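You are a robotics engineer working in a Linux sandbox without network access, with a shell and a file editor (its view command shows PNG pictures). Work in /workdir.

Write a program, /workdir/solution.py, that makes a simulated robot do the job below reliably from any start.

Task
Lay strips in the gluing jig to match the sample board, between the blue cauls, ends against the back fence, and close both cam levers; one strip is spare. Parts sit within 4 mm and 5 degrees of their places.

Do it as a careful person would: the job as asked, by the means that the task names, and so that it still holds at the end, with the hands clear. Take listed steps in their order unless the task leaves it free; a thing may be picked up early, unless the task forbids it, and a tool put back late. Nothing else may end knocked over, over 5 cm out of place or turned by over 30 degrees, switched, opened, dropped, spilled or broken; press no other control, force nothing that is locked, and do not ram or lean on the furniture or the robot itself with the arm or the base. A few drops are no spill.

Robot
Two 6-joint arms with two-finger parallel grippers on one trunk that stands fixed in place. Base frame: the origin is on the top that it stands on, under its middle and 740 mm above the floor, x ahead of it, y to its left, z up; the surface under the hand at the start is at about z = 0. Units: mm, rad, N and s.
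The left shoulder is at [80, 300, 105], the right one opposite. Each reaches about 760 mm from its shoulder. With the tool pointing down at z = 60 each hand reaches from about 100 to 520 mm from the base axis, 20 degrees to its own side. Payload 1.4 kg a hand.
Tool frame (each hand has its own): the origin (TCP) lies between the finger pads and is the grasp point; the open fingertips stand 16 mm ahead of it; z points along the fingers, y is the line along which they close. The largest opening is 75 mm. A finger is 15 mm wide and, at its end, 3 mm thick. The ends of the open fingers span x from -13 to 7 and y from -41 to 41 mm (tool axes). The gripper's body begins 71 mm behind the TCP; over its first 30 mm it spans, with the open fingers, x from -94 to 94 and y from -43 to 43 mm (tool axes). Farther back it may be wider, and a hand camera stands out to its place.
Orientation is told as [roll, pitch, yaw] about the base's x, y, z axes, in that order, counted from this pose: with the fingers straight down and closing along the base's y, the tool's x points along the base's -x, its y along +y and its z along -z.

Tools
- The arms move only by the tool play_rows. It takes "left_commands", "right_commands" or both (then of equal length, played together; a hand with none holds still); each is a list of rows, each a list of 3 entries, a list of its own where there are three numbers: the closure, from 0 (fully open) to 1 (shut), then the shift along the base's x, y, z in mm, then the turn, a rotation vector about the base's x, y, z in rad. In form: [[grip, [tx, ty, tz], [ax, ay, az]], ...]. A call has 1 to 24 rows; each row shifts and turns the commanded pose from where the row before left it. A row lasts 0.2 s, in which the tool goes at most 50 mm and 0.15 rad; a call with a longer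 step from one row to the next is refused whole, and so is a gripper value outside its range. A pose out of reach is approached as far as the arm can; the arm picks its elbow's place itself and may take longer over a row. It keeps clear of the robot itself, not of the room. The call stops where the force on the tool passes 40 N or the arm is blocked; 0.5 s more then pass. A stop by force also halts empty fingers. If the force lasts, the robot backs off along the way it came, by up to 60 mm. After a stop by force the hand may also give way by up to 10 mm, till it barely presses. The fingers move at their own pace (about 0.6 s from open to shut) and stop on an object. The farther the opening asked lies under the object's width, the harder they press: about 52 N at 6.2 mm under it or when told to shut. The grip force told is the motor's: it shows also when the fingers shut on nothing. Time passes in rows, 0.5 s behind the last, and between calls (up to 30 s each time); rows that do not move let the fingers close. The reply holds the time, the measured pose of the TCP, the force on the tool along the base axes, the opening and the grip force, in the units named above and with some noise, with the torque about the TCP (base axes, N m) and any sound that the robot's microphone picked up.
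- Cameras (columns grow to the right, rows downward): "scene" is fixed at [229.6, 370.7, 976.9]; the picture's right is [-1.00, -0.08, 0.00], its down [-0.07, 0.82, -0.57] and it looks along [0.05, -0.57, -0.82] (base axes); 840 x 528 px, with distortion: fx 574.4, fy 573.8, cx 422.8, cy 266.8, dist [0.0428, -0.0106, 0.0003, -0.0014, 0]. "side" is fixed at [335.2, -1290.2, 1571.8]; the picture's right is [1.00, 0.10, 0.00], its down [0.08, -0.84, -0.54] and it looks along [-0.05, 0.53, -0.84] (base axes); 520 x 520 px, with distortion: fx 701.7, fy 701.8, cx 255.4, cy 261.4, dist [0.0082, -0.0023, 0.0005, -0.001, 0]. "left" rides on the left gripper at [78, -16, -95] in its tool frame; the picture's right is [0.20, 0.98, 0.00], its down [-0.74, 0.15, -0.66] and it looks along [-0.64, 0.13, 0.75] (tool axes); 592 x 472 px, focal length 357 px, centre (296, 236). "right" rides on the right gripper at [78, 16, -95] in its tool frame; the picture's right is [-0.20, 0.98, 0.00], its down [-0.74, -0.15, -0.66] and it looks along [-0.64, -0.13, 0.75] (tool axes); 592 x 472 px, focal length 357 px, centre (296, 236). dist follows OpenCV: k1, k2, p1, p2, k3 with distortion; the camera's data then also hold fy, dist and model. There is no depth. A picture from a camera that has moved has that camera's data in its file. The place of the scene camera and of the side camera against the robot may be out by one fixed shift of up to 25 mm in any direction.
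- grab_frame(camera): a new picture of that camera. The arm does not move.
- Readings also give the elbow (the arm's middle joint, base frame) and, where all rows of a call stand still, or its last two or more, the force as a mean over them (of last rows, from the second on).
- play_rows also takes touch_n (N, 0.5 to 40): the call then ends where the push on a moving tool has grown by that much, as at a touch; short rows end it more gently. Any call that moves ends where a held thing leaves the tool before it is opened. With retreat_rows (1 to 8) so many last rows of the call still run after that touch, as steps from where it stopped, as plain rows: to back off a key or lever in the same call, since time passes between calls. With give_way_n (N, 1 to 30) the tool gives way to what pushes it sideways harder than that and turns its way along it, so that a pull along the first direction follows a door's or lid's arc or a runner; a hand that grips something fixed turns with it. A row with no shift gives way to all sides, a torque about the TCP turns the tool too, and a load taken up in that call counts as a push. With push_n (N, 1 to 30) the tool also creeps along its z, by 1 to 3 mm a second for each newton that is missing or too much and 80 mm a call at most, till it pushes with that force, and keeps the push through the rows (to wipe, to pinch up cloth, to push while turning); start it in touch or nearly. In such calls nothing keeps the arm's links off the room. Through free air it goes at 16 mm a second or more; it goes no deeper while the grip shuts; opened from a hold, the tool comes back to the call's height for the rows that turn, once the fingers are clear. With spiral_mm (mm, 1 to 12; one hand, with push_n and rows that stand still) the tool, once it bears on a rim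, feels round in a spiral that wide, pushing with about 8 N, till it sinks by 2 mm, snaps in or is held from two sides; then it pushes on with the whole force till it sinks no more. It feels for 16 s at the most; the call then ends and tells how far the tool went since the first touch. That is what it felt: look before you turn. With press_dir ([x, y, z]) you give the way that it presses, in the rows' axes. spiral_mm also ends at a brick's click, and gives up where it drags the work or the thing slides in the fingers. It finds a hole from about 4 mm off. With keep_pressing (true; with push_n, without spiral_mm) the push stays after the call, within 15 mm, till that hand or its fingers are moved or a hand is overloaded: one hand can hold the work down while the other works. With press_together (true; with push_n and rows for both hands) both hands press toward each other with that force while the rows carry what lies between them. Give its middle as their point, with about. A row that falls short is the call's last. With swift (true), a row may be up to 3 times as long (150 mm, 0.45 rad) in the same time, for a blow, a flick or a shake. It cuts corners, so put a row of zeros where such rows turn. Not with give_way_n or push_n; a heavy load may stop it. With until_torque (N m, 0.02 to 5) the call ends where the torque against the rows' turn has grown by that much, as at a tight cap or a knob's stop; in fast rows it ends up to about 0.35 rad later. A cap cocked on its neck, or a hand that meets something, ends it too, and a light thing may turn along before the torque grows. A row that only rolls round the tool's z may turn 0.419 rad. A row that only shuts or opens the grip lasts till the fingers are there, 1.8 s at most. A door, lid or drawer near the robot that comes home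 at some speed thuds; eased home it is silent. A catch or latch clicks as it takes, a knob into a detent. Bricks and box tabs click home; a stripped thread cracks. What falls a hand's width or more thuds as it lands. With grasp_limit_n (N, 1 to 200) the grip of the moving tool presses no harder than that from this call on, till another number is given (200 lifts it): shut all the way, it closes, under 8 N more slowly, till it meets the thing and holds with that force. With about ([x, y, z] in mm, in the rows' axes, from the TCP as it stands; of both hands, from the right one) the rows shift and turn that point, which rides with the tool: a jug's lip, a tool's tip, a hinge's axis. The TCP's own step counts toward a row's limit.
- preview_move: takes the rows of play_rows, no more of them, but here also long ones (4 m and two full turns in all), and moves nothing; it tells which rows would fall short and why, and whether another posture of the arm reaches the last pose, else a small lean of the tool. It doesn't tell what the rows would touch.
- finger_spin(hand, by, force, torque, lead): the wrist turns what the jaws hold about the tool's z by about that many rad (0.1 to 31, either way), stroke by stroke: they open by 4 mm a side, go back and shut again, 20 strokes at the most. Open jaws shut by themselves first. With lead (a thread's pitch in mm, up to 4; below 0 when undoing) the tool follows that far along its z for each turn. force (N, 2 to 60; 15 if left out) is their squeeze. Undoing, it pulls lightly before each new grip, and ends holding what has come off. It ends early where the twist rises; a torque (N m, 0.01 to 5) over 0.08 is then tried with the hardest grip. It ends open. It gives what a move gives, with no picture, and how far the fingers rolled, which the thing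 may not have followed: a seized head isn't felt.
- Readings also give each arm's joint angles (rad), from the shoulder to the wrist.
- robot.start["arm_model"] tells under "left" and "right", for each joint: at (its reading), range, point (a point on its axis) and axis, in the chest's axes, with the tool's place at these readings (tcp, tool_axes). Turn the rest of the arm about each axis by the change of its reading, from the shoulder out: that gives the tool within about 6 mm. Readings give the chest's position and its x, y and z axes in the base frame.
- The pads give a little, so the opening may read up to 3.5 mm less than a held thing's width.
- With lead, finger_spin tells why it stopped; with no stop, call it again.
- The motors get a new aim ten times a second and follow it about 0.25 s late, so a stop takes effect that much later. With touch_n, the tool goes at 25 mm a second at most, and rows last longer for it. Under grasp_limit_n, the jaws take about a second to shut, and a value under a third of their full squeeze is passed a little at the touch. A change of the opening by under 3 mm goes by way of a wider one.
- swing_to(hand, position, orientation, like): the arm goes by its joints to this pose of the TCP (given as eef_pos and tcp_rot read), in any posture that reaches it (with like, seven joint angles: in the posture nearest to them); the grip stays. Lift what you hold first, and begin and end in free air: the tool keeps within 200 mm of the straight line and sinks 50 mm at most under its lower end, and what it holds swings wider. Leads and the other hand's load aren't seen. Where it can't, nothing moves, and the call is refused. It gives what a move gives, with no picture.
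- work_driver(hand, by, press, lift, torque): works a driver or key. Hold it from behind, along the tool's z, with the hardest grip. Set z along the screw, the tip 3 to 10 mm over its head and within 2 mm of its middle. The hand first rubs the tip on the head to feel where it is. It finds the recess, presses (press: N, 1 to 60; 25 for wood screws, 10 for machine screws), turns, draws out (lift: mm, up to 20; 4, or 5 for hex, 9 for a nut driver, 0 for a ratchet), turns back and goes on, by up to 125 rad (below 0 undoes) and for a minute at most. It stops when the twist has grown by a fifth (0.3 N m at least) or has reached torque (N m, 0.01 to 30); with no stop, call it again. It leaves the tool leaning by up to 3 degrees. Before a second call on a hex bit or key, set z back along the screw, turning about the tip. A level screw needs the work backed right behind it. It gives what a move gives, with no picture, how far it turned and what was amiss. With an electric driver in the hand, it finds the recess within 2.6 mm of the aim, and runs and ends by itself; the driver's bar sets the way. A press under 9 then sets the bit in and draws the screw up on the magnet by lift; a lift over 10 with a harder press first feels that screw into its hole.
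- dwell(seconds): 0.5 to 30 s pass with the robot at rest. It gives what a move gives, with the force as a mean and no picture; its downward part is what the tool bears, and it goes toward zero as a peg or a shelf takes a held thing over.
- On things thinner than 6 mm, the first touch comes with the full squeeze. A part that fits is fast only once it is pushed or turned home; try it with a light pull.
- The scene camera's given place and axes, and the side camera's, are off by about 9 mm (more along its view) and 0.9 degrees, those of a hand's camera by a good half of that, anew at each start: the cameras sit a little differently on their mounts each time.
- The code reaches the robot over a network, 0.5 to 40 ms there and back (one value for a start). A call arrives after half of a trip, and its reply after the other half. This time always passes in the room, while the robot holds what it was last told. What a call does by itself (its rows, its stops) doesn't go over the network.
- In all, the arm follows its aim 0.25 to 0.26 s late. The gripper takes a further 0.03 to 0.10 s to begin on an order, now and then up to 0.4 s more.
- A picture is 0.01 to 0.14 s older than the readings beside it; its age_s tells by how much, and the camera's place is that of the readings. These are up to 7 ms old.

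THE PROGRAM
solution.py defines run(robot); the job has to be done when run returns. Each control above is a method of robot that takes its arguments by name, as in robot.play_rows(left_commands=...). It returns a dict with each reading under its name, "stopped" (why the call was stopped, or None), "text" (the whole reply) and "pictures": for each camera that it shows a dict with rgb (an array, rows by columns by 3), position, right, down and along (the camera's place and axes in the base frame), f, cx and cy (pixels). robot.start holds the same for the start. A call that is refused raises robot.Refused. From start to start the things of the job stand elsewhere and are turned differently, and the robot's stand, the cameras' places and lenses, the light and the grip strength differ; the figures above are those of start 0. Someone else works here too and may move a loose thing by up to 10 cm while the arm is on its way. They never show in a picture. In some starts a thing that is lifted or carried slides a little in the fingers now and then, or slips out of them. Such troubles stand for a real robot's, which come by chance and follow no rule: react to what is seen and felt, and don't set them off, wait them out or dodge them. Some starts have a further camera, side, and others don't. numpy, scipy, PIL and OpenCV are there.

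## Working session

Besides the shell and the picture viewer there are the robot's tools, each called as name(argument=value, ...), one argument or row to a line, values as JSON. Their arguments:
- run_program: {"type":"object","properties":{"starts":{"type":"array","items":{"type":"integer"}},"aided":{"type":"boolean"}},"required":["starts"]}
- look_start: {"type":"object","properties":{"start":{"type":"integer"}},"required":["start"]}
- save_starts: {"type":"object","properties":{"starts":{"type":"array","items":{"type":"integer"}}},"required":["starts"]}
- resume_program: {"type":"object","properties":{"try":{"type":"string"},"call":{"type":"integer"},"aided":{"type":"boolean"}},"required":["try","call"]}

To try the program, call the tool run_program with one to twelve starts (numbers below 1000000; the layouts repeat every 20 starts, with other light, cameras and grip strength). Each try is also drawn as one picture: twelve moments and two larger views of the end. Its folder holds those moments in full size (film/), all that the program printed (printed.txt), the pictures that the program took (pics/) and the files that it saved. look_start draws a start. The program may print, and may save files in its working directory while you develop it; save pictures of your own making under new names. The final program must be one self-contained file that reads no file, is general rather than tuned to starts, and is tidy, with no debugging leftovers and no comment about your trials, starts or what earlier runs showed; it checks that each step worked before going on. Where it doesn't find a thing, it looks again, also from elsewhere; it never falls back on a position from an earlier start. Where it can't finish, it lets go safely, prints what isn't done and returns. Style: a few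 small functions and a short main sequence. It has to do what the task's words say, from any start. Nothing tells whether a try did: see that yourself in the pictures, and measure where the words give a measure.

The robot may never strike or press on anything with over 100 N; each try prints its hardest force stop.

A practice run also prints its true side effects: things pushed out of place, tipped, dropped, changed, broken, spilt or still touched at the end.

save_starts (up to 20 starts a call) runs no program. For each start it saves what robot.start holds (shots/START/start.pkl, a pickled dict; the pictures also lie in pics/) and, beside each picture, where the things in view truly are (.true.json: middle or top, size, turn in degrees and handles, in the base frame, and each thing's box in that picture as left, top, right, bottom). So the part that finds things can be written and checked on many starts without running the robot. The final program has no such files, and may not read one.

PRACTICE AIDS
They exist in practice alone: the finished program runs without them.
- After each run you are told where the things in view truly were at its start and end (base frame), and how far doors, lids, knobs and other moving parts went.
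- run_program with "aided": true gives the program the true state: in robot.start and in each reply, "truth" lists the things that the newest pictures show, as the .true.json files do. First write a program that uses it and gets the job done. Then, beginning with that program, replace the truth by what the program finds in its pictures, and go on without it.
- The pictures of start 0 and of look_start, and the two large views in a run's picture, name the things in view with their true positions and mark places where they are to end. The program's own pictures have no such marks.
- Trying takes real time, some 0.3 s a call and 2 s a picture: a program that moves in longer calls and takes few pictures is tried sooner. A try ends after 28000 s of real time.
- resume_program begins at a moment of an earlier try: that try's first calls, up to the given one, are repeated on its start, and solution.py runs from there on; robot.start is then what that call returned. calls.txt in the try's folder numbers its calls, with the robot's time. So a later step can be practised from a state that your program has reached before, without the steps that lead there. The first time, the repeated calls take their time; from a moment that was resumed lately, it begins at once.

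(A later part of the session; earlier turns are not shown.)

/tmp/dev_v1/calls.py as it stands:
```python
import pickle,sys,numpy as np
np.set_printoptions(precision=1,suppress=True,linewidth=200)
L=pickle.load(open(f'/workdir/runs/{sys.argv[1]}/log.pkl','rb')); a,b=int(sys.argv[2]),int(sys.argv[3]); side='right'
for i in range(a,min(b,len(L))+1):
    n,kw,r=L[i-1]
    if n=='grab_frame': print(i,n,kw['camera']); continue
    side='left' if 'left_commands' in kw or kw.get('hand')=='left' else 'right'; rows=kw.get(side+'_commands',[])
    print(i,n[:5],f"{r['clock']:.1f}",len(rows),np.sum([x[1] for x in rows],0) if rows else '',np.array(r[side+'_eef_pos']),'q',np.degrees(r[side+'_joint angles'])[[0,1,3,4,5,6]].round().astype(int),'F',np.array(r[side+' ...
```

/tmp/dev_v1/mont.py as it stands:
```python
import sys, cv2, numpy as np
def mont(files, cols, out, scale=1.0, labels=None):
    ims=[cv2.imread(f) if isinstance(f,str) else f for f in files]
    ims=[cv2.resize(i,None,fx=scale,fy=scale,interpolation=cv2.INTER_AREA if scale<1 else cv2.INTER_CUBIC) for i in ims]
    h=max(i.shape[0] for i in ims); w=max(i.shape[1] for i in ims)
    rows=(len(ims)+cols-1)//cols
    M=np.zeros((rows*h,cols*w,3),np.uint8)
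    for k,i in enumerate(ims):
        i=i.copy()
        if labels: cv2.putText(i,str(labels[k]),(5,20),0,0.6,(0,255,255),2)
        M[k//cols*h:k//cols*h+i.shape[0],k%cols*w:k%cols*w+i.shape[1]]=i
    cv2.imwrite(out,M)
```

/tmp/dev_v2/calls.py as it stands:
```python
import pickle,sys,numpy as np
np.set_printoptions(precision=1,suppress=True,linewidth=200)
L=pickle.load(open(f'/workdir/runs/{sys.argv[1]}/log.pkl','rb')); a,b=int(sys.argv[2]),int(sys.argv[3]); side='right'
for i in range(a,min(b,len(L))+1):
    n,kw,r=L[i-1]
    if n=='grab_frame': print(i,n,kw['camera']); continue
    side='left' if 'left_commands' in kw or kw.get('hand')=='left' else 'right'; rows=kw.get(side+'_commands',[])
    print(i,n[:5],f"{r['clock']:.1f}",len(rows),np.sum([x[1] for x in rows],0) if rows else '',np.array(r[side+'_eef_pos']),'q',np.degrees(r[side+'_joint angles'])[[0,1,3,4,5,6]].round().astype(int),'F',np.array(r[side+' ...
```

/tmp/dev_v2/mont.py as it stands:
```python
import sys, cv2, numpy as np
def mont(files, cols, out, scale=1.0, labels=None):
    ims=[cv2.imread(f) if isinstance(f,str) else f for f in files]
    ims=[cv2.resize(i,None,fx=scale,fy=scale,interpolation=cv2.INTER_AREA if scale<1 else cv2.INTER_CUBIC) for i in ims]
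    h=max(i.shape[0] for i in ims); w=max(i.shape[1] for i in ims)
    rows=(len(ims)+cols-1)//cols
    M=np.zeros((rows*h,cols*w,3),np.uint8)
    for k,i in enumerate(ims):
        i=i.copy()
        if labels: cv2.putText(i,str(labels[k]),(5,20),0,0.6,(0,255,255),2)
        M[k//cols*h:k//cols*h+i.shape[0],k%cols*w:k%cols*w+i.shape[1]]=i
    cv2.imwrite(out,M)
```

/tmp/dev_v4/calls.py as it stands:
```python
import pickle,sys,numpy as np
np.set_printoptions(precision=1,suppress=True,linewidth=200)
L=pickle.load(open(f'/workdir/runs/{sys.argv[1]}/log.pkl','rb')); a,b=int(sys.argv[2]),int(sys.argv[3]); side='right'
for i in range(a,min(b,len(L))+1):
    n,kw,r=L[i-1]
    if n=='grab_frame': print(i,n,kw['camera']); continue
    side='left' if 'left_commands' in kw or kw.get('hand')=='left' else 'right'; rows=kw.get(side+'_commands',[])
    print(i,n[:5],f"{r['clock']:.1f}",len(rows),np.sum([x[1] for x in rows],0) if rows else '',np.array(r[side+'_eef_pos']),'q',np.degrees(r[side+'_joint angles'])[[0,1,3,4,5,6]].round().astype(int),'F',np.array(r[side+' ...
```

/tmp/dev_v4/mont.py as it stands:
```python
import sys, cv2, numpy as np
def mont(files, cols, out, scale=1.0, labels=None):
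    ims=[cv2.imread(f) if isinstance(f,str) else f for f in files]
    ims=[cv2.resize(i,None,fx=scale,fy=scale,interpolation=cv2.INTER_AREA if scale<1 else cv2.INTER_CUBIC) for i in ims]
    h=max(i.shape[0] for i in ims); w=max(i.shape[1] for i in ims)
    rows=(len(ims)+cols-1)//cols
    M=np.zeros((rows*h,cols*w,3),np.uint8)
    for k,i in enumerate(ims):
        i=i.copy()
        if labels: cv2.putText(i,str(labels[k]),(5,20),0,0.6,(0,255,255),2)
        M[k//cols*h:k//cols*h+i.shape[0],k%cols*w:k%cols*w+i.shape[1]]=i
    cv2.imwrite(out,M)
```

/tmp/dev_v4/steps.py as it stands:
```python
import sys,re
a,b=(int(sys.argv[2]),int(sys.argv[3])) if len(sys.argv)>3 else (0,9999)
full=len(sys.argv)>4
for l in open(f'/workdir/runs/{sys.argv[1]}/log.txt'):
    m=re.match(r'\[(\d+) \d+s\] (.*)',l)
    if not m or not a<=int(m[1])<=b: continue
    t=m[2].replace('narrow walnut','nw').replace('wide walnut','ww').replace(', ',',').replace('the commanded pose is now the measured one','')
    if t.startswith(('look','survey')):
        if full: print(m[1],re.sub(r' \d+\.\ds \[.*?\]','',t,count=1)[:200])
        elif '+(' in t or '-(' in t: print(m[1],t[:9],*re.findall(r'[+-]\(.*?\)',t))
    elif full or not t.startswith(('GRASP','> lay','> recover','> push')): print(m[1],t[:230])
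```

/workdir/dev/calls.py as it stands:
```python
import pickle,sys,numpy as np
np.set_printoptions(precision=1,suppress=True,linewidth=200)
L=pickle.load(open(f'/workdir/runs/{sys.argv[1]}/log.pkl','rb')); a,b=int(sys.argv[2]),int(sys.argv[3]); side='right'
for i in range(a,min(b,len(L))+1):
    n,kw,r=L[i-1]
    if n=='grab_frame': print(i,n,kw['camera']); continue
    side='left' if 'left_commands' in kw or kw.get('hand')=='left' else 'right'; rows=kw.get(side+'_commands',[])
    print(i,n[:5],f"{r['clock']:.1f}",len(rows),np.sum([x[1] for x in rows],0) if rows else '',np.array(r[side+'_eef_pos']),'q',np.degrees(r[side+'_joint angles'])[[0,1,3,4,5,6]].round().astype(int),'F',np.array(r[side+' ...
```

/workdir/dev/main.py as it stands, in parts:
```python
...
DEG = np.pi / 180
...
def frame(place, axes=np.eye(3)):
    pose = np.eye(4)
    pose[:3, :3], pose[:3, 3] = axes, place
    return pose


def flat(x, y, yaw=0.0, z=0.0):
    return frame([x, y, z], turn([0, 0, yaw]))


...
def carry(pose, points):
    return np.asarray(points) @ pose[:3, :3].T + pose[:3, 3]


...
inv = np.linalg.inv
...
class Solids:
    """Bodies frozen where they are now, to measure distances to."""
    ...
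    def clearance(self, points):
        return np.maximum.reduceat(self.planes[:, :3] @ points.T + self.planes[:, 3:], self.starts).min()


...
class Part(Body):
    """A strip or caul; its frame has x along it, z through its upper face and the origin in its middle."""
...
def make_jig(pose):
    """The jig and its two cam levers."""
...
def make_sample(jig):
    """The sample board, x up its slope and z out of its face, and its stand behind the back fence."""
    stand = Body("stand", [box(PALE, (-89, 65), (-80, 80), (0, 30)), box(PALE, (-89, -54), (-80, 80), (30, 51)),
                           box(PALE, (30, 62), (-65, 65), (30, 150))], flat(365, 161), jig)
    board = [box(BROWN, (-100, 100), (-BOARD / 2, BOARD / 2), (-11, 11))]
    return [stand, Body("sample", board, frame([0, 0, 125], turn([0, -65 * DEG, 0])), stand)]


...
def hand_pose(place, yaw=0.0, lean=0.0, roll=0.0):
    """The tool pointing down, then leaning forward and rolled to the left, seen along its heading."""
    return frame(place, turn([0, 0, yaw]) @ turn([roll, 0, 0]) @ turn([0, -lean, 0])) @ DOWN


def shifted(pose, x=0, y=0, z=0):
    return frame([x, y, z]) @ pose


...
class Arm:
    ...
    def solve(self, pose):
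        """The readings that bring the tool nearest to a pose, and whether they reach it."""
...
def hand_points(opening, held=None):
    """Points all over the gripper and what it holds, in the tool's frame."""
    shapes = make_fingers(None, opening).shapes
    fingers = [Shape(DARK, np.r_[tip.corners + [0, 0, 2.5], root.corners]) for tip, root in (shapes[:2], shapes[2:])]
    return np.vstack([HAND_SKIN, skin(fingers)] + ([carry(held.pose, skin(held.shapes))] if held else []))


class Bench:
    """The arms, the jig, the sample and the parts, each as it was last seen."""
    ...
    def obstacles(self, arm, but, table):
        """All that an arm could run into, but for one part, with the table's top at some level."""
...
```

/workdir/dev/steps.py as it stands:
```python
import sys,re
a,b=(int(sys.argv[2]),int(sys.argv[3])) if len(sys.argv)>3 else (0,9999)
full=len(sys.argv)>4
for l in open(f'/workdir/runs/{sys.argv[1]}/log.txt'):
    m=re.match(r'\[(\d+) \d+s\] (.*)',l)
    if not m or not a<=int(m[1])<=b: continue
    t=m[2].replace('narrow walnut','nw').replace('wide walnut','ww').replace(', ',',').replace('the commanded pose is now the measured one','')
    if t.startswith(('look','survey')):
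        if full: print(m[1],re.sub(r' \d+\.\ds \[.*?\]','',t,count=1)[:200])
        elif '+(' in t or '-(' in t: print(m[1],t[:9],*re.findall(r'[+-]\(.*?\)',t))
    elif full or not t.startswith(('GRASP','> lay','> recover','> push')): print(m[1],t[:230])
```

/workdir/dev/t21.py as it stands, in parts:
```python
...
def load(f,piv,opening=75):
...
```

```bash
cd /workdir/dev; for s in 235 237 238 222 223 226; do echo == $s; grep -n -B6 -A3 'PRINT setback' ../runs/026_start$s/log.txt | sed -E 's/^[0-9]+[-:]//; s/ [0-9]+s\]/]/; s/, /,/g; s/ [0-9.]+s \[[^]]*\]//' | cut -c1-190; done; grep -h 'LEVER\|SAMPLE' ../runs/026_start*/log.txt | cut -d']' -f2 | tr '\n' ';'
```

```text
== 235
[423] LEVER True -80 164 0.73
[425] look o086 [966.0,0.66] | *caul[-0.4,0.0,0.0,0.0] lev [1,76]
[434] > swing_step 
[436] look o087 [993.0,0.72] | *caul[-0.4,0.0,0.0,0.0] lev [100,76]
[436] LEVER True -155 174 0.56
[438] look o088 [734.0,0.66] | *caul[-0.4,0.0,0.0,0.0] lev [100,76]
[443] PRINT setback: the right arm: a pose is out of reach
[443] > recover 
[445] > swing_step 
[447] LEVER True -157 171 0.52
[447] look o089 [957.0,0.65] | *caul[-0.4,0.0,0.0,0.0] lev [100,77]
[447] LEVER True -157 171 0.52
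[449] look o090 [739.0,0.66] | *caul[-0.4,0.0,0.0,0.0] lev [100,77]
[454] PRINT setback: the right arm: a pose is out of reach
[454] > recover 
[456] > swing_step 
[458] LEVER True -158 170 0.49
== 237
[341] GRASP back 0 lean 10 roll -0 open 28 j3 60 wide walnut 0.87 fill 0.92
[349] look o071 [338.0,0.84] | *wide walnut[-4.5,0.2,2.7,-0.2]
[349] > lay 
[351] look o072 [1297.0,0.79] | *wide walnut[-5.2,-0.3,-0.8,0.7] tilt3/1
[355] RELOC wide walnut [-31.  -0.  15.  -0.   1.   0.]
[355] look o073 [1162.0,0.75] | *wide walnut[25.3,-0.3,13.4,0.3]
[356] PRINT setback: the wide walnut doesn't come down on the jig's bed
[356] > recover 
[358] > lay 
[360] RELOC wide walnut [21.  0.  1. -0. -1.  0.]
== 238
[324] look o067 [670.0,0.79] | *maple[3.3,-0.8,0.0,0.7] tilt2/2
[327] look o068 [438.0,0.8] | *maple[3.3,0.2,-0.3,0.3]
[331] > pick left maple [198,-39,11] 105
[335] look o069 [588.0,0.79] | *maple[-0.0,0.8,0.0,0.4]
[337] look o070 [459.0,0.8] | *maple[-2.2,1.7,0.0,0.2]
[337] GRASP back -0 lean 0 roll 0 open 28 j3 84 maple 0.82 fill 0.86
[341] PRINT setback: the maple has slipped out
[341] > recover 
[343] PRINT setback: the left arm: stopped in row 2 (left hand): the held thing left the tool; the commanded pose is now the measured one
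[343] > recover 
[345] > hunt 
[347] look o071 [280.0,0.86] |  MISS maple[204,-44,11]
== 222
[343] look o069 [1153.0,0.81] | *padauk[1.1,-0.1,0.0,0.1]
[357] look o070 [1460.0,0.84] | *padauk[1.0,0.0,0.0,-0.0]
[357] > pick left maple [428,493,11] 3
[360] look o071 [235.0,0.63] | 
[362] look o072 [241.0,0.46] | 
[362] GRASP back -0 lean 0 roll 0 open 28 j3 70 maple 0.35 fill 0.85
[366] PRINT setback: what the fingers closed on is 1 mm wide
[366] > recover 
[367] > hunt 
[369] look o073 [0.0,0.0] | 
--
[377] look o077 [0.0,0.0] | 
[377] STRAY 7.6s maple [309,613,11] 12  [0.0,0.0,1.0] seen 0 | 
[379] look o078 [138.0,0.81] | 
[379] STRAY 8.4s maple [356,567,12] 55 side [0.01,-0.65,0.76] seen 0 | 
[379] > pick right maple [417,-803,11] 179
[382] look o079 [126.0,0.33] -(maple [417,-803,11] -0) | 
[382] PRINT setback: the maple isn't where it was
[382] > recover 
[383] > hunt 
[386] look o080 [0.0,0.0] | 
== 223
[88] > push_sideways wide walnut [  0.1 -22.8   1. ]
[97] look o020 [979.0,0.77] | *wide walnut[0.7,-0.3,0.0,-0.2]
[97] > pick right maple [339,123,11] 94
[99] look o021 [788.0,0.82] | *maple[1.1,2.3,-0.0,-0.1]
[101] look o022 [728.0,0.82] | *maple[3.0,2.8,-0.0,0.0]
[101] GRASP back 0 lean 18 roll 0 open 20 j3 47 maple 0.84 fill 0.89
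[110] PRINT setback: the right arm: stopped in row 3 (right hand): the force on the tool passed its limit at 40 N (the readings are from after the stop); the commanded pose is now the measur
[110] > recover 
[111] > pick right maple [123,-462,11] 82
[114] look o023 [168.0,0.86] | *maple[1.3,0.4,0.0,-0.3] MISS maple[327,194,8]
--
[168] > push_sideways padauk [  0.  -16.3  -0.3]
[178] look o036 [1149.0,0.77] | *padauk[1.2,-0.7,0.0,-0.0]
[178] > pick right maple [338,126,11] 94
[180] RELOC maple [64.  3.  0.  0.  0. -9.]
[180] look o037 [728.0,0.74] | *maple[-4.4,3.8,3.0,-33.1] tilt90/0
[182] look o038 [632.0,0.65] -(maple [320,191,11] 87) | 
[182] PRINT setback: the maple isn't where it was
[182] > recover 
[183] > hunt 
[185] look o039 [413.0,0.83] | 
== 226
[290] > push_sideways padauk [ -1.  -21.2   0.4]
[300] look o061 [1221.0,0.81] | *padauk[0.3,-0.4,0.0,0.2]
[300] > pick left maple [629,-18,11] 101
[302] look o062 [223.0,0.84] | *maple[-4.2,1.3,0.0,0.4]
[304] look o063 [253.0,0.81] | *maple[-5.2,0.7,0.0,0.6]
[304] GRASP back 20 lean 26 roll 27 open 15 j3 41 maple 0.84 fill 0.72
[318] PRINT setback: what the fingers closed on is 1 mm wide
[318] > recover 
[319] > hunt 
[326] look o064 [1146.0,0.73] |  MISS maple[662,-21,11]
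--
[422] survey o085 3.2s side  | *wide walnut[0.6,0.0,0.0,0.0]
[424] look o086 [245.0,0.54] | *wide walnut[0.6,0.0,0.0,0.0]
[426] look o087 [356.0,0.54] | *wide walnut[0.6,0.0,0.0,0.0]
[429] look o088 [32.0,0.64] +(caul [592,32,20] 99) +(caul [575,29,20] 99) | *wide walnut[0.6,0.0,0.0,0.0]; caul[2.5,-4.2,10.0,0.9] tilt90/0
[429] > pick left caul [575,29,20] 99
[431] look o089 [332.0,0.38] | *caul[0.0,-9.9,10.0,0.8] tilt90/0
[431] PRINT setback: no grasp reaches the caul
[431] > recover 
[431] > work_free 
[431] > stroke left caul [591,32,20] 99[ 10. -61.   0.] at [111.  -3.  -8.] z -0.87
--
[455] look o092 [131.0,0.67] | 
[455] STRAY 9.2s caul [583,-27,10] 94 side [0.0,-0.0,1.0] seen 2 | *caul[4.5,-1.5,0.0,-10.6] tilt90/90
[455] > pick right caul [583,-27,10] 94
[458] look o093 [151.0,0.88] | *caul[2.5,-4.8,0.0,-10.8] tilt90/90
[460] look o094 [111.0,0.89] | *caul[1.1,-4.7,0.0,-10.6] tilt90/90
[460] GRASP back -60 lean -18 roll 10 open 20 j3 44 caul 0.89 fill 0.99
[469] PRINT setback: what the fingers closed on is 42 mm wide
[469] > recover 
[470] > hunt 
[473] look o095 [31.0,0.73] |  MISS caul[585,-22,10]
--
[486] look o099 [138.0,0.72] | *caul[-5.4,-0.5,-1.2,42.6] tilt89/80
[486] > hand_over 
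[489] look o100 [1029.0,0.81] | *caul[1.3,1.0,2.8,5.2] tilt55/47
[491] look o101 [567.0,0.76] |  MISS caul[296,-5,159]
[493] look o102 [612.0,0.76] |  MISS caul[296,-4,159]
[493] GRASP back -0 lean -0 roll 0 open 28 j3 109 caul 0.82 fill 0.95
[499] PRINT setback: what the fingers closed on is 1 mm wide
[499] > recover 
[500] > hand_over 
[503] look o103 [1039.0,0.82] | caul[0.8,1.2,2.0,2.7] tilt54/48
 SAMPLE 134 True; LEVER True -80 181 0.59; LEVER True -79 158 0.70; LEVER True -180 149 0.58; LEVER True -180 129 0.71; SAMPLE 113 True; LEVER True -77 78 0.46; LEVER True -79 163 0.36; LEVER True -80 172 0.62; LEVER True -79 154 0.68; LEVER True -180 144 0.48; LEVER True -180 133 0.56; SAMPLE 104 True; LEVER True -79 151 0.72; LEVER True -79 155 0.75; LEVER True -180 144 0.65; LEVER True -180 148 0.67; SAMPLE 19 False; SAMPLE 102 True; LEVER True -80 168 0.68; LEVER True -79 169 0.74; LEVER True -177 36 0.57; LEVER True -180 148 0.57; LEVER True -180 156 0.72; SAMPLE 134 True; LEVER True -80 179 0.66; LEVER True -154 76 0.74; LEVER True -80 164 0.73; LEVER True -155 174 0.56; LEVER True -157 171 0.52; LEVER True -157 171 0.52; LEVER True -158 170 0.49; LEVER True -158 170 0.49; LEVER True -180 142 0.70; LEVER True -180 168 0.60; LEVER True -180 139 0.71; SAMPLE 113 True; LEVER True -80 154 0.71; LEVER True -79 155 0.76; LEVER True -180 145 0.68; LEVER True -180 147 0.77; SAMPLE 123 True; LEVER True -80 152 0.68; LEVER True -79 150 0.64; LEVER True -180 141 0.63; LEVER True -180 130 0.60; SAMPLE 95 True; LEVER True -75 78 0.39; LEVER True -79 72 0.62; LEVER True -79 153 0.74; LEVER True -79 152 0.78; LEVER True -180 140 0.71; LEVER True -180 150 0.76;
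```

```bash
cd /workdir/dev; python3 calls.py 026_start223 101 112; echo; python3 steps.py 026_start226 298 520 f | cut -c1-170 | grep -v '> lay\|> recover' | head -90
```

```text
101 grab_frame right
102 play_ 211.2 4 [  3.1  10.6 -14.8] [347.7 118.2  43.2] q [ 55  54  44  69  79 -42] F [-3 -6 -2] 35.6 
103 play_ 212.6 4 [-4.6 -3.6 13.2] [345.4 118.2  42.3] q [ 55  53  45  68  78 -42] F [5 6 1] 35.6 
104 play_ 213.8 3 [  0.3   4.7 -42.2] [345.5 122.5  38.5] q [ 56  54  46  67  79 -41] F [ 2 -1  9] 35.7 
105 play_ 214.9 3 [ -1.4  -0.4 -11.3] [345.  122.8  37.8] q [ 56  53  46  67  79 -41] F [ 3  2 14] 35.7 
106 play_ 216.1 3 [0. 0. 0.] [345.1 123.2  37.7] q [ 56  53  46  67  79 -41] F [ 1 -2 13] 35.7 
107 play_ 217.2 3 [0. 0. 0.] [345.5 123.4  37.7] q [ 56  54  46  67  79 -41] F [-1 -5 11] 35.7 
108 play_ 218.4 3 [0. 0. 0.] [345.5 123.6  37.8] q [ 56  53  46  66  79 -41] F [ 1 -1 11] 35.7 
109 play_ 219.6 4 [0. 0. 0.] [347.2 129.2  17.9] q [ 56  55  47  63  80 -40] F [0 0 3] 0.0 stopped in row 3 (right hand): the force on the tool passed 
110 swing 220.4 0  [347.7 129.   18.1] q [ 56  55  47  63  80 -40] F [-1 -2  0] 0.0 
111 play_ 222.3 7 [  2.8 -15.1  59.7] [346.2 112.9  56.9] q [ 55  52  44  71  80 -41] F [-2  0 -2] 0.0 
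112 play_ 233.7 24 [ -15.3 -478.1   60.3] [ 344.2 -363.3  134.8] q [-13   8  93  73  87  -8] F [ 3 -1  2] 74.6 

300 look o061 [1221.0,0.81] | *padauk[0.3,-0.4,0.0,0.2]
300 > pick left maple [629,-18,11] 101
302 look o062 [223.0,0.84] | *maple[-4.2,1.3,0.0,0.4]
304 look o063 [253.0,0.81] | *maple[-5.2,0.7,0.0,0.6]
304 GRASP back 20 lean 26 roll 27 open 15 j3 41 maple 0.84 fill 0.72
318 PRINT setback: what the fingers closed on is 1 mm wide
319 > hunt 
326 look o064 [1146.0,0.73] |  MISS maple[662,-21,11]
329 look o065 [98.0,0.8] | 
331 look o066 [119.0,0.45] | caul[0.9,16.1,10.0,-0.2] tilt90/0
331 STRAY 7.5s maple [657,-26,11] 96  [0.0,0.0,1.0] seen 1 | *maple[-5.7,4.1,0.0,-0.4]; caul[0.9,16.1,10.0,-0.2] tilt90/0
335 look o067 [103.0,0.16] | caul[-1.3,-25.8,2.0,-1.0] tilt117/0
335 STRAY 12.1s maple [656,-20,11] 96  [0.0,0.0,1.0] seen 2 | *maple[-0.4,4.7,0.0,0.1]; caul[-1.3,-25.8,2.0,-1.0] tilt117/0
335 > pick left maple [656,-20,11] 96
339 look o068 [425.0,0.65] | *maple[-0.9,1.2,0.0,-0.5]; caul[-0.4,-12.0,10.0,-0.1] tilt90/0
341 look o069 [323.0,0.53] -(caul [572,32,20] 98) | *maple[0.8,0.8,0.0,-0.3] MISS caul[581,31,10]
341 GRASP back -80 lean -18 roll -28 open 20 j3 60 maple 0.88 fill 0.91
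356 look o070 [123.0,0.77] | *maple[0.2,1.4,3.7,0.3] tilt32/32
359 look o071 [1118.0,0.76] | *maple[-0.2,-0.4,0.4,0.7] tilt8/7
362 look o072 [936.0,0.76] | *maple[-0.5,0.1,0.9,-0.0] tilt2/1
369 look o073 [1008.0,0.78] | *maple[-1.1,-0.2,0.0,-0.0]
369 > push_sideways maple [ -1.1 -20.2  -0. ]
378 look o074 [1092.0,0.83] | *maple[-0.8,0.2,0.0,0.2]
378 > pick left ww [282,-65,11] 92
380 look o075 [322.0,0.81] | *ww[-3.8,1.0,0.0,0.0]
382 look o076 [310.0,0.81] | *ww[-4.9,0.9,0.0,0.0]
382 GRASP back 0 lean 0 roll 0 open 20 j3 63 ww 0.86 fill 0.96
392 look o077 [272.0,0.79] | *ww[-4.7,-0.4,1.1,0.1]
394 look o078 [1352.0,0.79] | *ww[-5.6,-1.1,-1.1,0.5] tilt2/1
397 look o079 [1131.0,0.76] | *ww[-6.2,-0.1,-1.3,0.2]
405 look o080 [1267.0,0.8] | *ww[-0.0,0.5,0.0,0.5]
405 > push_sideways ww [ -0.  -17.5  -0.5]
416 look o081 [1155.0,0.83] | *ww[0.6,-0.5,0.0,0.2]
418 survey o082 5.0s scene  | *ww[0.6,0.0,0.0,0.0]
419 survey o083 3.2s side  | *ww[0.6,0.0,0.0,0.0]
421 survey o084 3.9s scene  | *ww[0.6,0.0,0.0,0.0]
422 survey o085 3.2s side  | *ww[0.6,0.0,0.0,0.0]
424 look o086 [245.0,0.54] | *ww[0.6,0.0,0.0,0.0]
426 look o087 [356.0,0.54] | *ww[0.6,0.0,0.0,0.0]
429 look o088 [32.0,0.64] +(caul [592,32,20] 99) +(caul [575,29,20] 99) | *ww[0.6,0.0,0.0,0.0]; caul[2.5,-4.2,10.0,0.9] tilt90/0
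429 > pick left caul [575,29,20] 99
431 look o089 [332.0,0.38] | *caul[0.0,-9.9,10.0,0.8] tilt90/0
431 PRINT setback: no grasp reaches the caul
431 > work_free 
431 > stroke left caul [591,32,20] 99[ 10. -61.   0.] at [111.  -3.  -8.] z -0.87
433 look o090 [557.0,0.45] | caul[1.4,-6.0,10.0,0.3] tilt90/0
449 > hunt 
453 look o091 [282.0,0.23] -(caul [573,30,20] -83) |  MISS caul[585,-23,10]
453 STRAY 2.9s caul [583,-26,10] 94 side [0.0,0.0,1.0] seen 1 | *caul[3.6,-1.6,0.0,-10.1] tilt90/90
455 look o092 [131.0,0.67] | 
455 STRAY 9.2s caul [583,-27,10] 94 side [0.0,-0.0,1.0] seen 2 | *caul[4.5,-1.5,0.0,-10.6] tilt90/90
455 > pick right caul [583,-27,10] 94
458 look o093 [151.0,0.88] | *caul[2.5,-4.8,0.0,-10.8] tilt90/90
460 look o094 [111.0,0.89] | *caul[1.1,-4.7,0.0,-10.6] tilt90/90
460 GRASP back -60 lean -18 roll 10 open 20 j3 44 caul 0.89 fill 0.99
469 PRINT setback: what the fingers closed on is 42 mm wide
470 > hunt 
473 look o095 [31.0,0.73] |  MISS caul[585,-22,10]
473 STRAY 3.5s caul [584,-22,10] 94 side [-0.0,-0.0,1.0] seen 1 | *caul[0.3,-1.6,0.0,83.6] tilt90/90
475 look o096 [135.0,0.67] | 
475 STRAY 8.5s caul [582,-24,10] 93 side [0.0,-0.0,1.0] seen 2 | *caul[-1.4,-3.3,0.0,83.2] tilt90/90
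475 > pick right caul [582,-24,10] 93
478 look o097 [150.0,0.88] | *caul[-3.9,-2.8,0.0,83.1] tilt90/90
480 look o098 [116.0,0.88] | *caul[-4.3,-1.8,0.0,83.2] tilt90/90
480 GRASP back -60 lean -18 roll 10 open 20 j3 45 caul 0.88 fill 0.99
486 look o099 [138.0,0.72] | *caul[-5.4,-0.5,-1.2,42.6] tilt89/80
486 > hand_over 
489 look o100 [1029.0,0.81] | *caul[1.3,1.0,2.8,5.2] tilt55/47
491 look o101 [567.0,0.76] |  MISS caul[296,-5,159]
493 look o102 [612.0,0.76] |  MISS caul[296,-4,159]
493 GRASP back -0 lean -0 roll 0 open 28 j3 109 caul 0.82 fill 0.95
499 PRINT setback: what the fingers closed on is 1 mm wide
500 > hand_over 
503 look o103 [1039.0,0.82] | caul[0.8,1.2,2.0,2.7] tilt54/48
505 look o104 [550.0,0.76] | *caul[-4.4,2.5,-0.4,1.0] tilt54/53
507 look o105 [560.0,0.75] | *caul[-0.6,0.1,2.9,0.5] tilt54/52
507 GRASP back 0 lean 0 roll -0 open 28 j3 111 caul 0.81 fill 0.94
515 look o106 [439.0,0.78] | *caul[0.1,0.3,3.5,1.0] tilt52/53
517 look o107 [1471.0,0.79] | *caul[-2.9,-1.4,-2.2,-0.1]
```

```bash
cd /workdir/dev; python3 calls.py 026_start226 301 334 | cut -c1-150;  python3 - <<'E'
from mont import mont
d='/workdir/runs/026_start226/'
mont([d+f'o{k:03}.jpg' for k in (62,63,65,66,67,69)],3,'/workdir/view/a.png',0.9)
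E
```

```text
301 play_ 576.1 13 [ 246.7 -219.7  -27.9] [580.5  70.1  89.9] q [ 26  36  74  29  84 -56] F [-5  3 -1] 74.3 
302 grab_frame left
303 play_ 581.8 8 [ 20.6 -61.7 -26.5] [600.7   5.   65.1] q [ 31  51  54  34  87 -52] F [-8  5 -2] 30.6 
304 grab_frame left
305 play_ 584.3 3 [11.7 -3.2 -9.8] [614.5  -2.1  57.1] q [ 31  55  49  33  87 -51] F [-9  5 -2] 30.6 
306 play_ 585.3 2 [-2.1  2.4 17.9] [616.7  -1.8  61.4] q [ 31  55  49  34  87 -52] F [ 6 -2  0] 30.6 
307 play_ 586.2 2 [-1.8  1.1 -1.1] [612.8   0.5  51.4] q [ 31  55  50  33  88 -52] F [ 5 -4  1] 30.6 
308 play_ 587.2 2 [-1.2 -3.4 11.4] [611.8   0.9  51.2] q [ 31  55  50  34  87 -52] F [-1  1 -3] 30.6 
309 play_ 588.1 2 [ 1.2 -0.8  5.1] [613.4  -0.   57.5] q [ 31  55  49  34  87 -52] F [ 0  0 -2] 30.6 
310 play_ 590.3 8 [ 12.   -7.3 -52.9] [630.8 -11.1  54.8] q [ 31  60  41  35  87 -51] F [-9  7  1] 30.5 
311 play_ 591.8 5 [ -5.8   3.5 -20.2] [630.9 -11.8  53.5] q [ 31  61  40  35  87 -51] F [-3  2  5] 30.7 
312 play_ 593.3 5 [-1.9  1.2 -4. ] [631.1 -12.   53.3] q [ 31  61  40  35  87 -51] F [0 0 5] 30.7 
313 play_ 594.9 5 [0. 0. 0.] [631.3 -12.2  53.4] q [ 31  61  40  35  87 -51] F [1 0 8] 30.7 
314 play_ 596.4 5 [0. 0. 0.] [633.3 -13.3  53.4] q [ 31  61  41  34  87 -51] F [-3  2  6] 30.7 
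315 play_ 598.0 5 [-1.8  1.1 -7.4] [634.2 -13.3  53.2] q [ 31  61  41  34  87 -51] F [ 2 -1 10] 30.4 
316 play_ 599.3 4 [0. 0. 0.] [636.1 -13.8  52.2] q [ 31  61  41  32  88 -51] F [ 1 -1  7] 27.9 
317 play_ 600.9 4 [0. 0. 0.] [632.5 -12.8  43.7] q [ 31  61  42  33  87 -52] F [-1  0  5] 0.1 
318 play_ 602.4 4 [0. 0. 0.] [629.1 -10.9  35.6] q [ 31  61  43  33  87 -51] F [1 0 4] 35.0 
319 play_ 604.6 8 [-14.   16.2  81.1] [602.8   9.3  63.5] q [ 31  50  56  32  87 -51] F [ 7 -5  1] 35.3 
320 play_ 611.6 24 [-380.8  410.   100.1] [229.3 422.  183.3] q [-37 -13 102  80  89   1] F [3 1 2] 35.3 
321 play_ 615.7 16 [ 16.9 365.   -2.1] [229.7 -55.4 173.8] q [55 10 82 82 90  0] F [-3 -4 -2] 75.1 
322 play_ 617.3 4 [0. 0. 0.] [230.6 -54.7 174. ] q [55 10 81 82 90  0] F [-3 -4 -2] 34.8 
323 grab_frame right
324 play_ 619.4 4 [0. 0. 0.] [231.1 -54.6 174.1] q [55 10 81 81 90  0] F [-2 -4 -3] 74.9 
325 grab_frame right
326 grab_frame right
327 play_ 626.5 24 [ 234.9  -17.9 -147.4] [471.4 -66.2  32.8] q [26 62 31 83 84 15] F [-7 -3 -1] 74.9 
328 play_ 628.9 9 [ 16.  -14.2 -20.7] [488.5 -74.7  22.2] q [24 67 24 85 83 17] F [1 1 8] 74.8 
329 grab_frame right
330 play_ 635.2 17 [111.4  73.8 136.8] [595.2  -6.4 125.4] q [ 21  58  28  65  75 110] F [5 3 2] 74.9 
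331 grab_frame right
332 play_ 652.4 24 [-96.6 -63.5 -45.7] [502.1 -68.9 107.6] q [24 45 46 69 85 30] F [-4 -2 -2] 74.9 
333 play_ 657.7 24 [ 66.  -27.2 -38.3] [ 563.8 -101.3   62.7] q [  28   53   44   73   98 -114] F [-7 -5 -2] 74.9 
334 play_ 661.9 18 [ 36.5  12.6 -69.6] [608.2 -86.4  20.9] q [  28   68   27   72  101 -116] F [-7 -4  5] 74.9 
```

View /workdir/view/a.png

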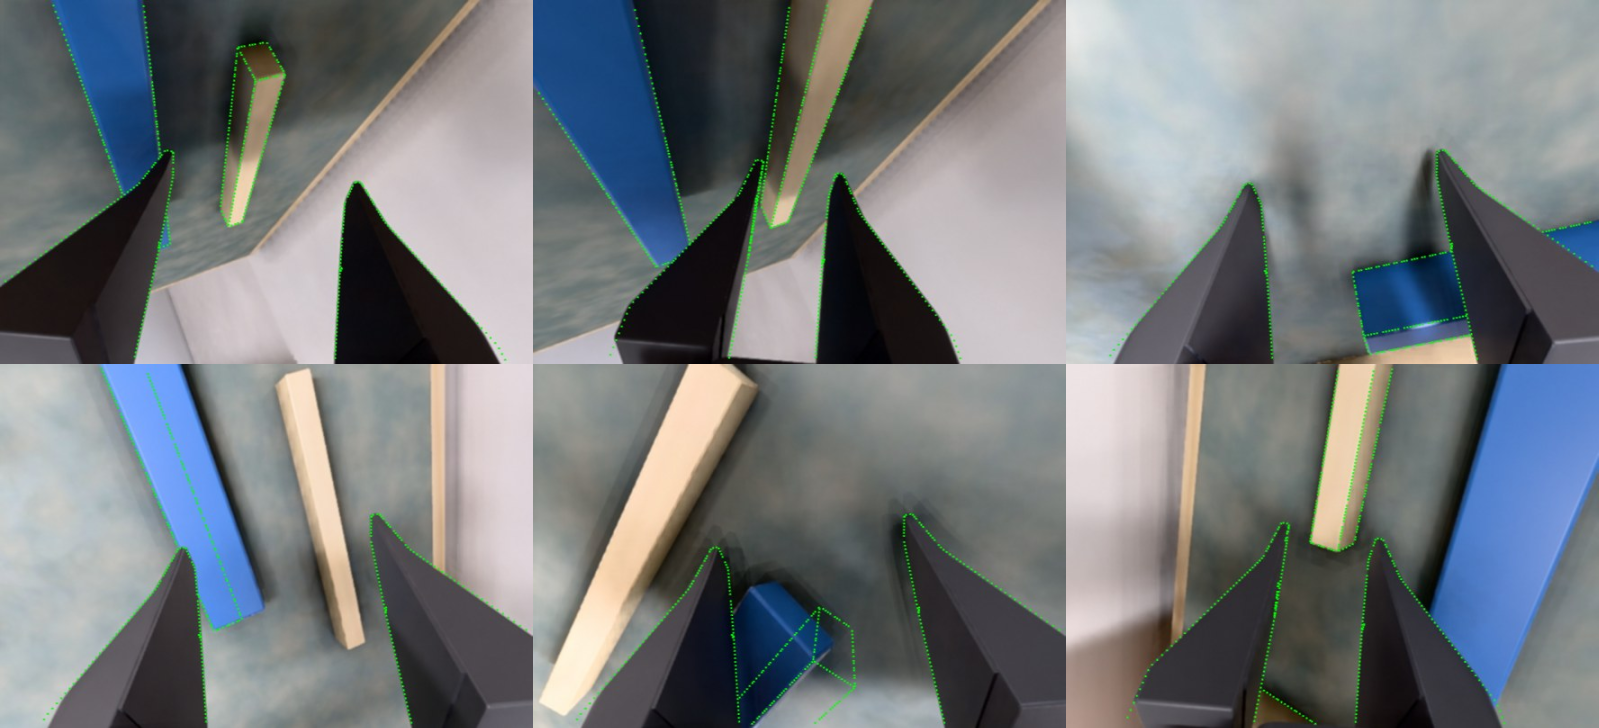

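```bash
cd /workdir/dev; cat t11.py | head -40; cat > t22.py <<'E'
import pickle
from main import *
np.set_printoptions(precision=1,suppress=True,linewidth=170)
class R: pass
r=R(); r.start=pickle.load(open('/workdir/shots/6/start.pkl','rb'))
b=Bench(r); b.jig,*b.levers=make_jig(flat(288,134)); b.sample=make_sample(b.jig)
b.parts=[Part('caul',flat(552,27,97*DEG,20))]
a=b.arms[1]; b.working=a
pose=flat(629,-18,191*DEG,15)
ob=b.obstacles(a,None,30); pts=hand_points(75)
for h in (125,200):
  for lean in (-12,5,22,35):
    v=pose@flat(0,0,np.pi)@hand_pose([0,0,0],lean=lean*DEG)@frame([64,0,-h]); q,ok=a.solve(v)
    print(h,lean,v[:3,3],ok,np.degrees(q),a.pose(q)[:3,3],round(ob.clearance(carry(v,pts))))
print(np.degrees(a.limits))
E
python3 t22.py
```

```text
from t10 import *
ORDER=['wide walnut','maple','padauk','maple','cherry','maple','padauk','maple','wide walnut']
def bench_for(i,B,P):
    class R: start=pickle.load(open(f'/workdir/shots/{i}/start.pkl','rb'))
    b=Bench(R); b.jig,b.levers,b.sample=B[0],B[1:3],B[3:]; U=[]
    for p in P:
        if all(norm(p.pose[:2,3]-u.pose[:2,3])>5 for u in U): U.append(p)
    b.parts=U; b.arms.sort(key=lambda arm: norm(carry(B[0].pose,[52,130,0])-arm.base))
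    for o in b.arms:
        br=35*DEG*np.sign(o.base[1]); q=o.solve(flat(*o.base[:2],br)@hand_pose([200,0,170],0,5*DEG))[0]; o.joints=lambda q=q:q
    return b
if __name__=='__main__':
  for i,camn,v,B,P in views():
    if camn!='scene': continue
    b=bench_for(i,B,P); a,o=b.arms; t=time.time(); out=[]
    for s in make_slots(B[0],ORDER):
        C=[p for p in b.parts if p.name==s.name]; c=[plan_grasp(b,a,p,s.pose)[0] for p in C]; p=C[np.argmin(c)]
        out.append(f"{min(c):.0f}")
        if min(c)>9:
            def d(arm,g):
                c,gr=plan_grasp(b,arm,p,g)
                if gr is None: return 'inf'
                return f"{c:.0f}(b{-gr[1][0,3]:.0f} l{np.arcsin(gr[1][0,2])/DEG:.0f} r{np.arcsin(gr[1][1,2])/DEG:.0f} j{arm.solve(p.pose@flat(0,0,gr[0])@gr[1])[0][2]/DEG:.0f})"
            out[-1]=f"[{p.name[:4]}{p.pose[:2,3].round().astype(int).tolist()} {d(a,s.pose)} {d(o,None)}]"
        b.parts.remove(p)
    print(i,*out,f'{time.time()-t:.0f}s')
125 -12 [593.1 -25.  150.6] False [24.8 68.1 26.  85.4 85.3 18.2] [478.8 -77.    7. ] 70
125 5 [555.7 -32.2 133.9] False [27.4 66.5 26.  85.5 91.2 17. ] [478.1 -72.6  17.8] 80
125 22 [524.8 -38.3 106.9] False [30.2 56.4 26.  74.6 97.1 17.7] [522.1 -39.9 105.3] 52
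125 35 [507.2 -41.7  80.7] True [ 32.5  34.3  73.7  38.8 102.1  17.8] [507.2 -41.7  80.7] 31
200 -12 [608.4 -22.  223.9] False [24.2 62.4 26.  82.7 84.5 19.2] [497.4 -70.9  51.9] 55
200 5 [549.3 -33.5 208.7] False [27.5 59.7 26.  85.5 91.  17.3] [483.7 -67.8  72.2] 132
200 22 [497.2 -43.6 176.5] False [31.3 47.9 26.  80.7 97.4 18.6] [491.8 -47.  171.8] 96
200 35 [464.9 -49.9 142.1] True [ 34.6  24.5  74.5  48.3 103.3  19.7] [464.9 -49.9 142.1] 75
[[-148.  173.]
 [ -88.  118.]
 [   2.  175.]
 [ -88.   88.]
 [   2.  178.]
 [-118.  118.]]
```

```bash
cd /workdir/dev; python3 steps.py 026_start235 385 470 f | cut -c1-150 | grep -v '> lay\|> recover' | head -24;  python3 calls.py 026_start235 404 444 | cut -c1-260
```

```text
387 look o079 [1293.0,0.71] | *caul[-5.2,0.7,-2.2,-0.4]
392 look o080 [1187.0,0.75] | *caul[-6.2,0.0,-2.8,0.2]
399 look o081 [1342.0,0.69] | *caul[0.0,0.7,0.0,0.0]
399 > push_sideways caul [  0.  -10.7   1. ]
408 look o082 [1403.0,0.72] | *caul[-0.4,-0.5,0.0,0.0] lev [1,0]
408 > swing_step 
410 look o083 [1023.0,0.75] | *caul[-0.4,0.0,0.0,0.0] lev [1,0]
410 LEVER True -80 179 0.66
412 look o084 [1220.0,0.74] | *caul[-0.4,0.0,0.0,0.0] lev [1,0]
421 > swing_step 
423 LEVER True -154 76 0.74
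423 look o085 [982.0,0.74] | *caul[-0.4,0.0,0.0,0.0] lev [1,76]
423 LEVER True -80 164 0.73
425 look o086 [966.0,0.66] | *caul[-0.4,0.0,0.0,0.0] lev [1,76]
434 > swing_step 
436 look o087 [993.0,0.72] | *caul[-0.4,0.0,0.0,0.0] lev [100,76]
436 LEVER True -155 174 0.56
438 look o088 [734.0,0.66] | *caul[-0.4,0.0,0.0,0.0] lev [100,76]
443 PRINT setback: the right arm: a pose is out of reach
445 > swing_step 
447 LEVER True -157 171 0.52
447 look o089 [957.0,0.65] | *caul[-0.4,0.0,0.0,0.0] lev [100,77]
447 LEVER True -157 171 0.52
449 look o090 [739.0,0.66] | *caul[-0.4,0.0,0.0,0.0] lev [100,77]
404 play_ 756.2 4 [0.1 5.3 0.1] [ 288.1 -328.3   29.9] q [-14   3 124  52  76 -13] F [ 3 -5  1] 0.3 
405 play_ 757.3 3 [  0.5 -15.6   0.6] [ 284.3 -336.7   30.2] q [-17   3 124  53  76 -15] F [-2  2 -1] 0.3 
406 play_ 759.1 6 [-0.4 -4.7 62.2] [ 283.3 -341.5   85.2] q [-18   0 114  66  76 -16] F [ 1  0 -3] 0.3 
407 play_ 763.7 19 [ 4.2  5.4 30.2] [ 290.1 -335.5  123.7] q [  2 -13 117  72  90 -85] F [2 0 1] 0.3 
408 grab_frame right
409 play_ 769.9 18 [-115.3  -70.3   47.5] [ 177.2 -404.6  165.2] q [-27 -19 111  85  97 -26] F [ 0  0 -3] 75.0 
410 grab_frame right
411 play_ 775.6 9 [ 75.5 -29.9 -53. ] [ 249.2 -439.   125.9] q [-25 -10 114  72  91 -73] F [-1  0  2] 45.0 
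412 grab_frame right
413 play_ 777.7 3 [ -4.2  -0.  -16.1] [ 246.4 -437.3  104.1] q [-26 -11 119  68  90 -74] F [4 0 2] 45.0 
414 play_ 779.1 4 [  0.2  -0.1 -32.4] [ 248.8 -437.9   77.5] q [-26  -9 124  61  90 -74] F [0 1 2] 45.0 
415 play_ 780.6 4 [0. 0. 0.] [ 246.6 -436.8   76.8] q [-26  -9 124  62  90 -74] F [0 1 5] 17.8 
416 play_ 786.0 24 [-50.9  10.8   4.3] [ 202.1 -431.3   76.1] q [-34 -14 127  62  90 -41] F [ 2 -1  1] 17.7 
417 play_ 791.3 24 [-27.   40.4  -1.3] [ 177.3 -405.8   75.6] q [-39 -20 132  63  90 -11] F [ 3 -2  3] 17.7 
418 play_ 795.0 16 [ 1.1 21.2 -0.1] [ 177.3 -405.5   75.6] q [-39 -20 132  63  90 -11] F [ 3 -1  3] 17.7 
419 swing 795.8 0  [ 178.  -405.7   75.4] q [-39 -20 132  63  90 -11] F [0 2 0] 17.7 
420 play_ 797.3 4 [0. 0. 0.] [ 178.1 -405.6   75.4] q [-39 -20 132  63  90 -11] F [0 0 0] 44.6 
421 play_ 798.9 5 [ 0.9 -0.7 50.3] [ 178.  -405.4  119.8] q [-39 -21 122  73  90 -11] F [ 0  1 -2] 44.6 
422 play_ 800.8 6 [71.5  6.7 44.8] [ 245.8 -401.4  167.6] q [-26 -12 104  78  88 -23] F [-2  1 -3] 74.6 
423 grab_frame right
424 play_ 809.4 9 [117.2 -36.9 -45.1] [ 359.6 -434.8  124.6] q [-17  12  92  72  90 -65] F [-4  0 -3] 44.3 
425 grab_frame right
426 play_ 811.2 3 [-10.4  -2.5 -17.5] [ 357.8 -436.6  105. ] q [-17  12  96  68  91 -65] F [ 4 -1  2] 44.3 
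427 play_ 812.5 4 [ -1.5   4.2 -37.7] [ 355.7 -434.5   77.7] q [-17  12 103  61  91 -65] F [ 1 -1  2] 44.3 
428 play_ 814.1 4 [0. 0. 0.] [ 355.8 -435.3   77.7] q [-17  12 103  61  91 -65] F [0 0 4] 17.4 
429 play_ 819.5 24 [-39.    5.8   8.6] [ 316.5 -430.    77. ] q [-22   8 106  61  91 -32] F [ 2 -1  1] 17.4 
430 play_ 824.8 24 [-27.6  35.8  -1.2] [ 286.7 -393.7   76. ] q [-24   0 115  60  90  10] F [ 4 -1  1] 17.4 
431 play_ 829.5 21 [ 0.  29.9  0.5] [ 284.9 -372.2   77. ] q [-23  -4 119  60  92  36] F [ 0 -6  1] 17.2 
432 swing 830.2 0  [ 284.6 -373.    76.5] q [-23  -4 119  60  92  36] F [-3 -2  0] 17.2 
433 play_ 832.1 4 [0. 0. 0.] [ 284.5 -372.9   76.5] q [-23  -4 119  60  92  36] F [0 0 0] 45.6 
434 play_ 833.7 5 [ 0.5 -0.2 51.6] [ 283.3 -372.9  119.9] q [-23  -5 110  70  92  36] F [ 0  0 -2] 45.6 
435 play_ 836.9 11 [-112.6  -32.6   37.7] [ 179.7 -404.9  167.5] q [-28 -18 110  86  96 -25] F [2 0 2] 74.9 
436 grab_frame right
437 play_ 842.4 5 [  2.1   0.8 -48.2] [ 175.  -406.1  119.7] q [-39 -20 122  74  91 -12] F [3 0 2] 45.3 
438 grab_frame right
439 play_ 844.3 3 [  2.3   0.7 -22.5] [ 177.3 -405.6   99.4] q [-39 -19 126  70  90 -11] F [1 0 2] 45.3 
440 play_ 845.6 4 [  2.    1.6 -24. ] [ 179.  -404.5   76. ] q [-39 -19 131  64  89 -11] F [ 0 -1  1] 45.3 
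441 play_ 847.1 4 [0. 0. 0.] [ 178.9 -404.9   75.9] q [-39 -19 131  64  90 -11] F [1 0 5] 17.4 
442 play_ 848.1 23 [-11.   34.9   2.3] [ 178.  -405.    76.7] q [-39 -20 131  64  90 -10] F [ 2 -2  2] 17.4  right hand out of reach, approached as far as the arm can: row 2 (row 2: the arm would meet the robot's body; short by 4.0 mm and 0.017 rad)
443 swing 848.9 0  [ 178.2 -405.    76.5] q [-39 -20 131  63  90 -10] F [0 1 0] 17.4 
444 play_ 850.4 4 [0. 0. 0.] [ 178.3 -404.9   76.5] q [-39 -20 131  63  90 -10] F [0 0 0] 37.6 
```

```bash
cd /workdir/dev; cat > t23.py <<'E'
from main import *
np.set_printoptions(precision=0,suppress=True,linewidth=170)
caul=flat(552,27,97*DEG,20)
for sg in (1,-1):
  part=flat(634,-22,-80*DEG,11)@flat(-5,0)
  g=hand_pose([-20,0,max(4,3+18*.5)-11+13.5],0,26*DEG,sg*30*DEG); P=part@g
  if P[0,2]<0: continue
  print(P[:3,3],P[:3,2].round(2)*100)
  for dz,dx in((0,0),(23,5)):
    T=shifted(P,x=dx,z=dz)
    print('clear',Solids([Part('caul',caul)]).clearance(carry(T,hand_points(31))))
    print(carry(inv(T)@caul,[(x,-10,20) for x in range(-20,101,20)]).T)
E
python3 t23.py; python3 - <<'E'
import cv2
a=cv2.imread('/workdir/runs/026_start226/film.png'); print(a.shape)
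import glob
P=sorted(glob.glob('/workdir/runs/026_start226/film/*.png')); print([p.split('/')[-1] for p in P])
a=cv2.imread('/workdir/start0/pics/000_scene.png'); print(a.shape)
E
```

```text
[630.   3.  26.] [ 52. -35. -78.]
clear 5.39433475952692
[[ -4.  14.  32.  50.  69.  87. 105.]
 [-48. -47. -46. -45. -44. -43. -42.]
 [-47. -55. -64. -72. -80. -89. -97.]]
clear 17.23310311889213
[[  4.  23.  41.  59.  77.  95. 113.]
 [-63. -62. -62. -61. -60. -59. -58.]
 [-32. -40. -48. -57. -65. -73. -82.]]
(1000, 1280, 3)
['00_0s.png', '01_37s.png', '02_86s.png', '03_129s.png', '04_190s.png', '05_301s.png', '06_443s.png', '07_699s.png', '08_819s.png', '09_910s.png', '10_1161s.png', '11_1284s.png']
(528, 840, 3)
```

```bash
cd /workdir/dev; python3 steps.py 026_start237 355 385 f | cut -c1-150; python3 calls.py 026_start237 352 366 | cut -c1-130; python3 - <<'E'
from mont import mont
d='/workdir/runs/026_start237/'
mont([d+f'o{k:03}.jpg' for k in (72,73,74,75)],2,'/workdir/view/a.png',1)
E
```

```text
355 RELOC ww [-31.  -0.  15.  -0.   1.   0.]
355 look o073 [1162.0,0.75] | *ww[25.3,-0.3,13.4,0.3]
356 PRINT setback: the ww doesn't come down on the jig's bed
356 > recover 
358 > lay 
360 RELOC ww [21.  0.  1. -0. -1.  0.]
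360 look o074 [1147.0,0.79] | *ww[0.5,-0.5,7.7,0.2] tilt5/1
367 look o075 [1086.0,0.75] | *ww[-1.5,-0.2,-0.1,0.2]
374 look o076 [1274.0,0.8] | *ww[-0.0,0.1,0.0,0.7]
374 > push_sideways ww [ -0.  -18.1  -0.3]
384 look o077 [1086.0,0.84] | *ww[0.6,-0.6,0.0,0.3]
384 > pick left caul [449,-53,20] 87
352 play_ 677.3 2 [ -1.   -5.5 -10. ] [327.6 194.6  76.6] q [ 18   3 111  55  90  20] F [-1 -2  0] 29.6 
353 play_ 678.7 4 [ -2.1  -2.5 -36.7] [326.  193.4  40.6] q [ 19   5 118  46  90  20] F [0 0 0] 29.6 
354 play_ 679.6 2 [-0.4  0.1 -1.5] [325.8 193.1  38.3] q [ 19   6 118  46  90  20] F [-1  0  1] 29.6 
355 grab_frame left
356 play_ 685.5 10 [ 58.    0.6 -11.8] [346.8 193.   31.9] q [ 17  14 109  50  88  18] F [-11  -1   9] 29.6 
357 play_ 686.9 4 [0. 0. 0.] [346.8 193.1  31.9] q [ 17  14 109  50  88  18] F [-11  -1   9] 29.3 
358 play_ 688.4 5 [-37.1   3.8  72. ] [342.1 194.4  80.7] q [ 17  11 102  61  88  18] F [ 1  0 -4] 29.3 
359 play_ 689.7 3 [ 13.3  -1.7 -15.6] [356.9 192.9  73.1] q [ 17  10 105  54  89  18] F [ 4 -1  0] 29.3 
360 grab_frame left
361 play_ 694.2 4 [-25.3  -1.1  -5.1] [332.9 194.8  69. ] q [ 18   5 112  53  90  20] F [4 0 0] 29.3 
362 play_ 695.6 4 [ -2.8  -1.  -46.4] [329.4 195.1  36.7] q [ 18   7 117  46  90  20] F [1 1 4] 29.5 
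363 play_ 696.6 2 [-1.3  0.4 -3.5] [329.8 195.   32.9] q [ 18   7 117  45  90  20] F [1 2 6] 29.5 
364 play_ 697.5 2 [0. 0. 0.] [329.7 194.9  32.8] q [ 18   7 117  45  90  20] F [1 1 5] 29.5 
365 play_ 698.5 2 [0. 0. 0.] [329.7 194.9  32.7] q [ 18   7 118  45  90  20] F [1 1 6] 29.5 
366 play_ 699.4 2 [0. 0. 0.] [329.6 194.8  32.7] q [ 18   7 118  45  90  20] F [1 2 5] 29.5 
```

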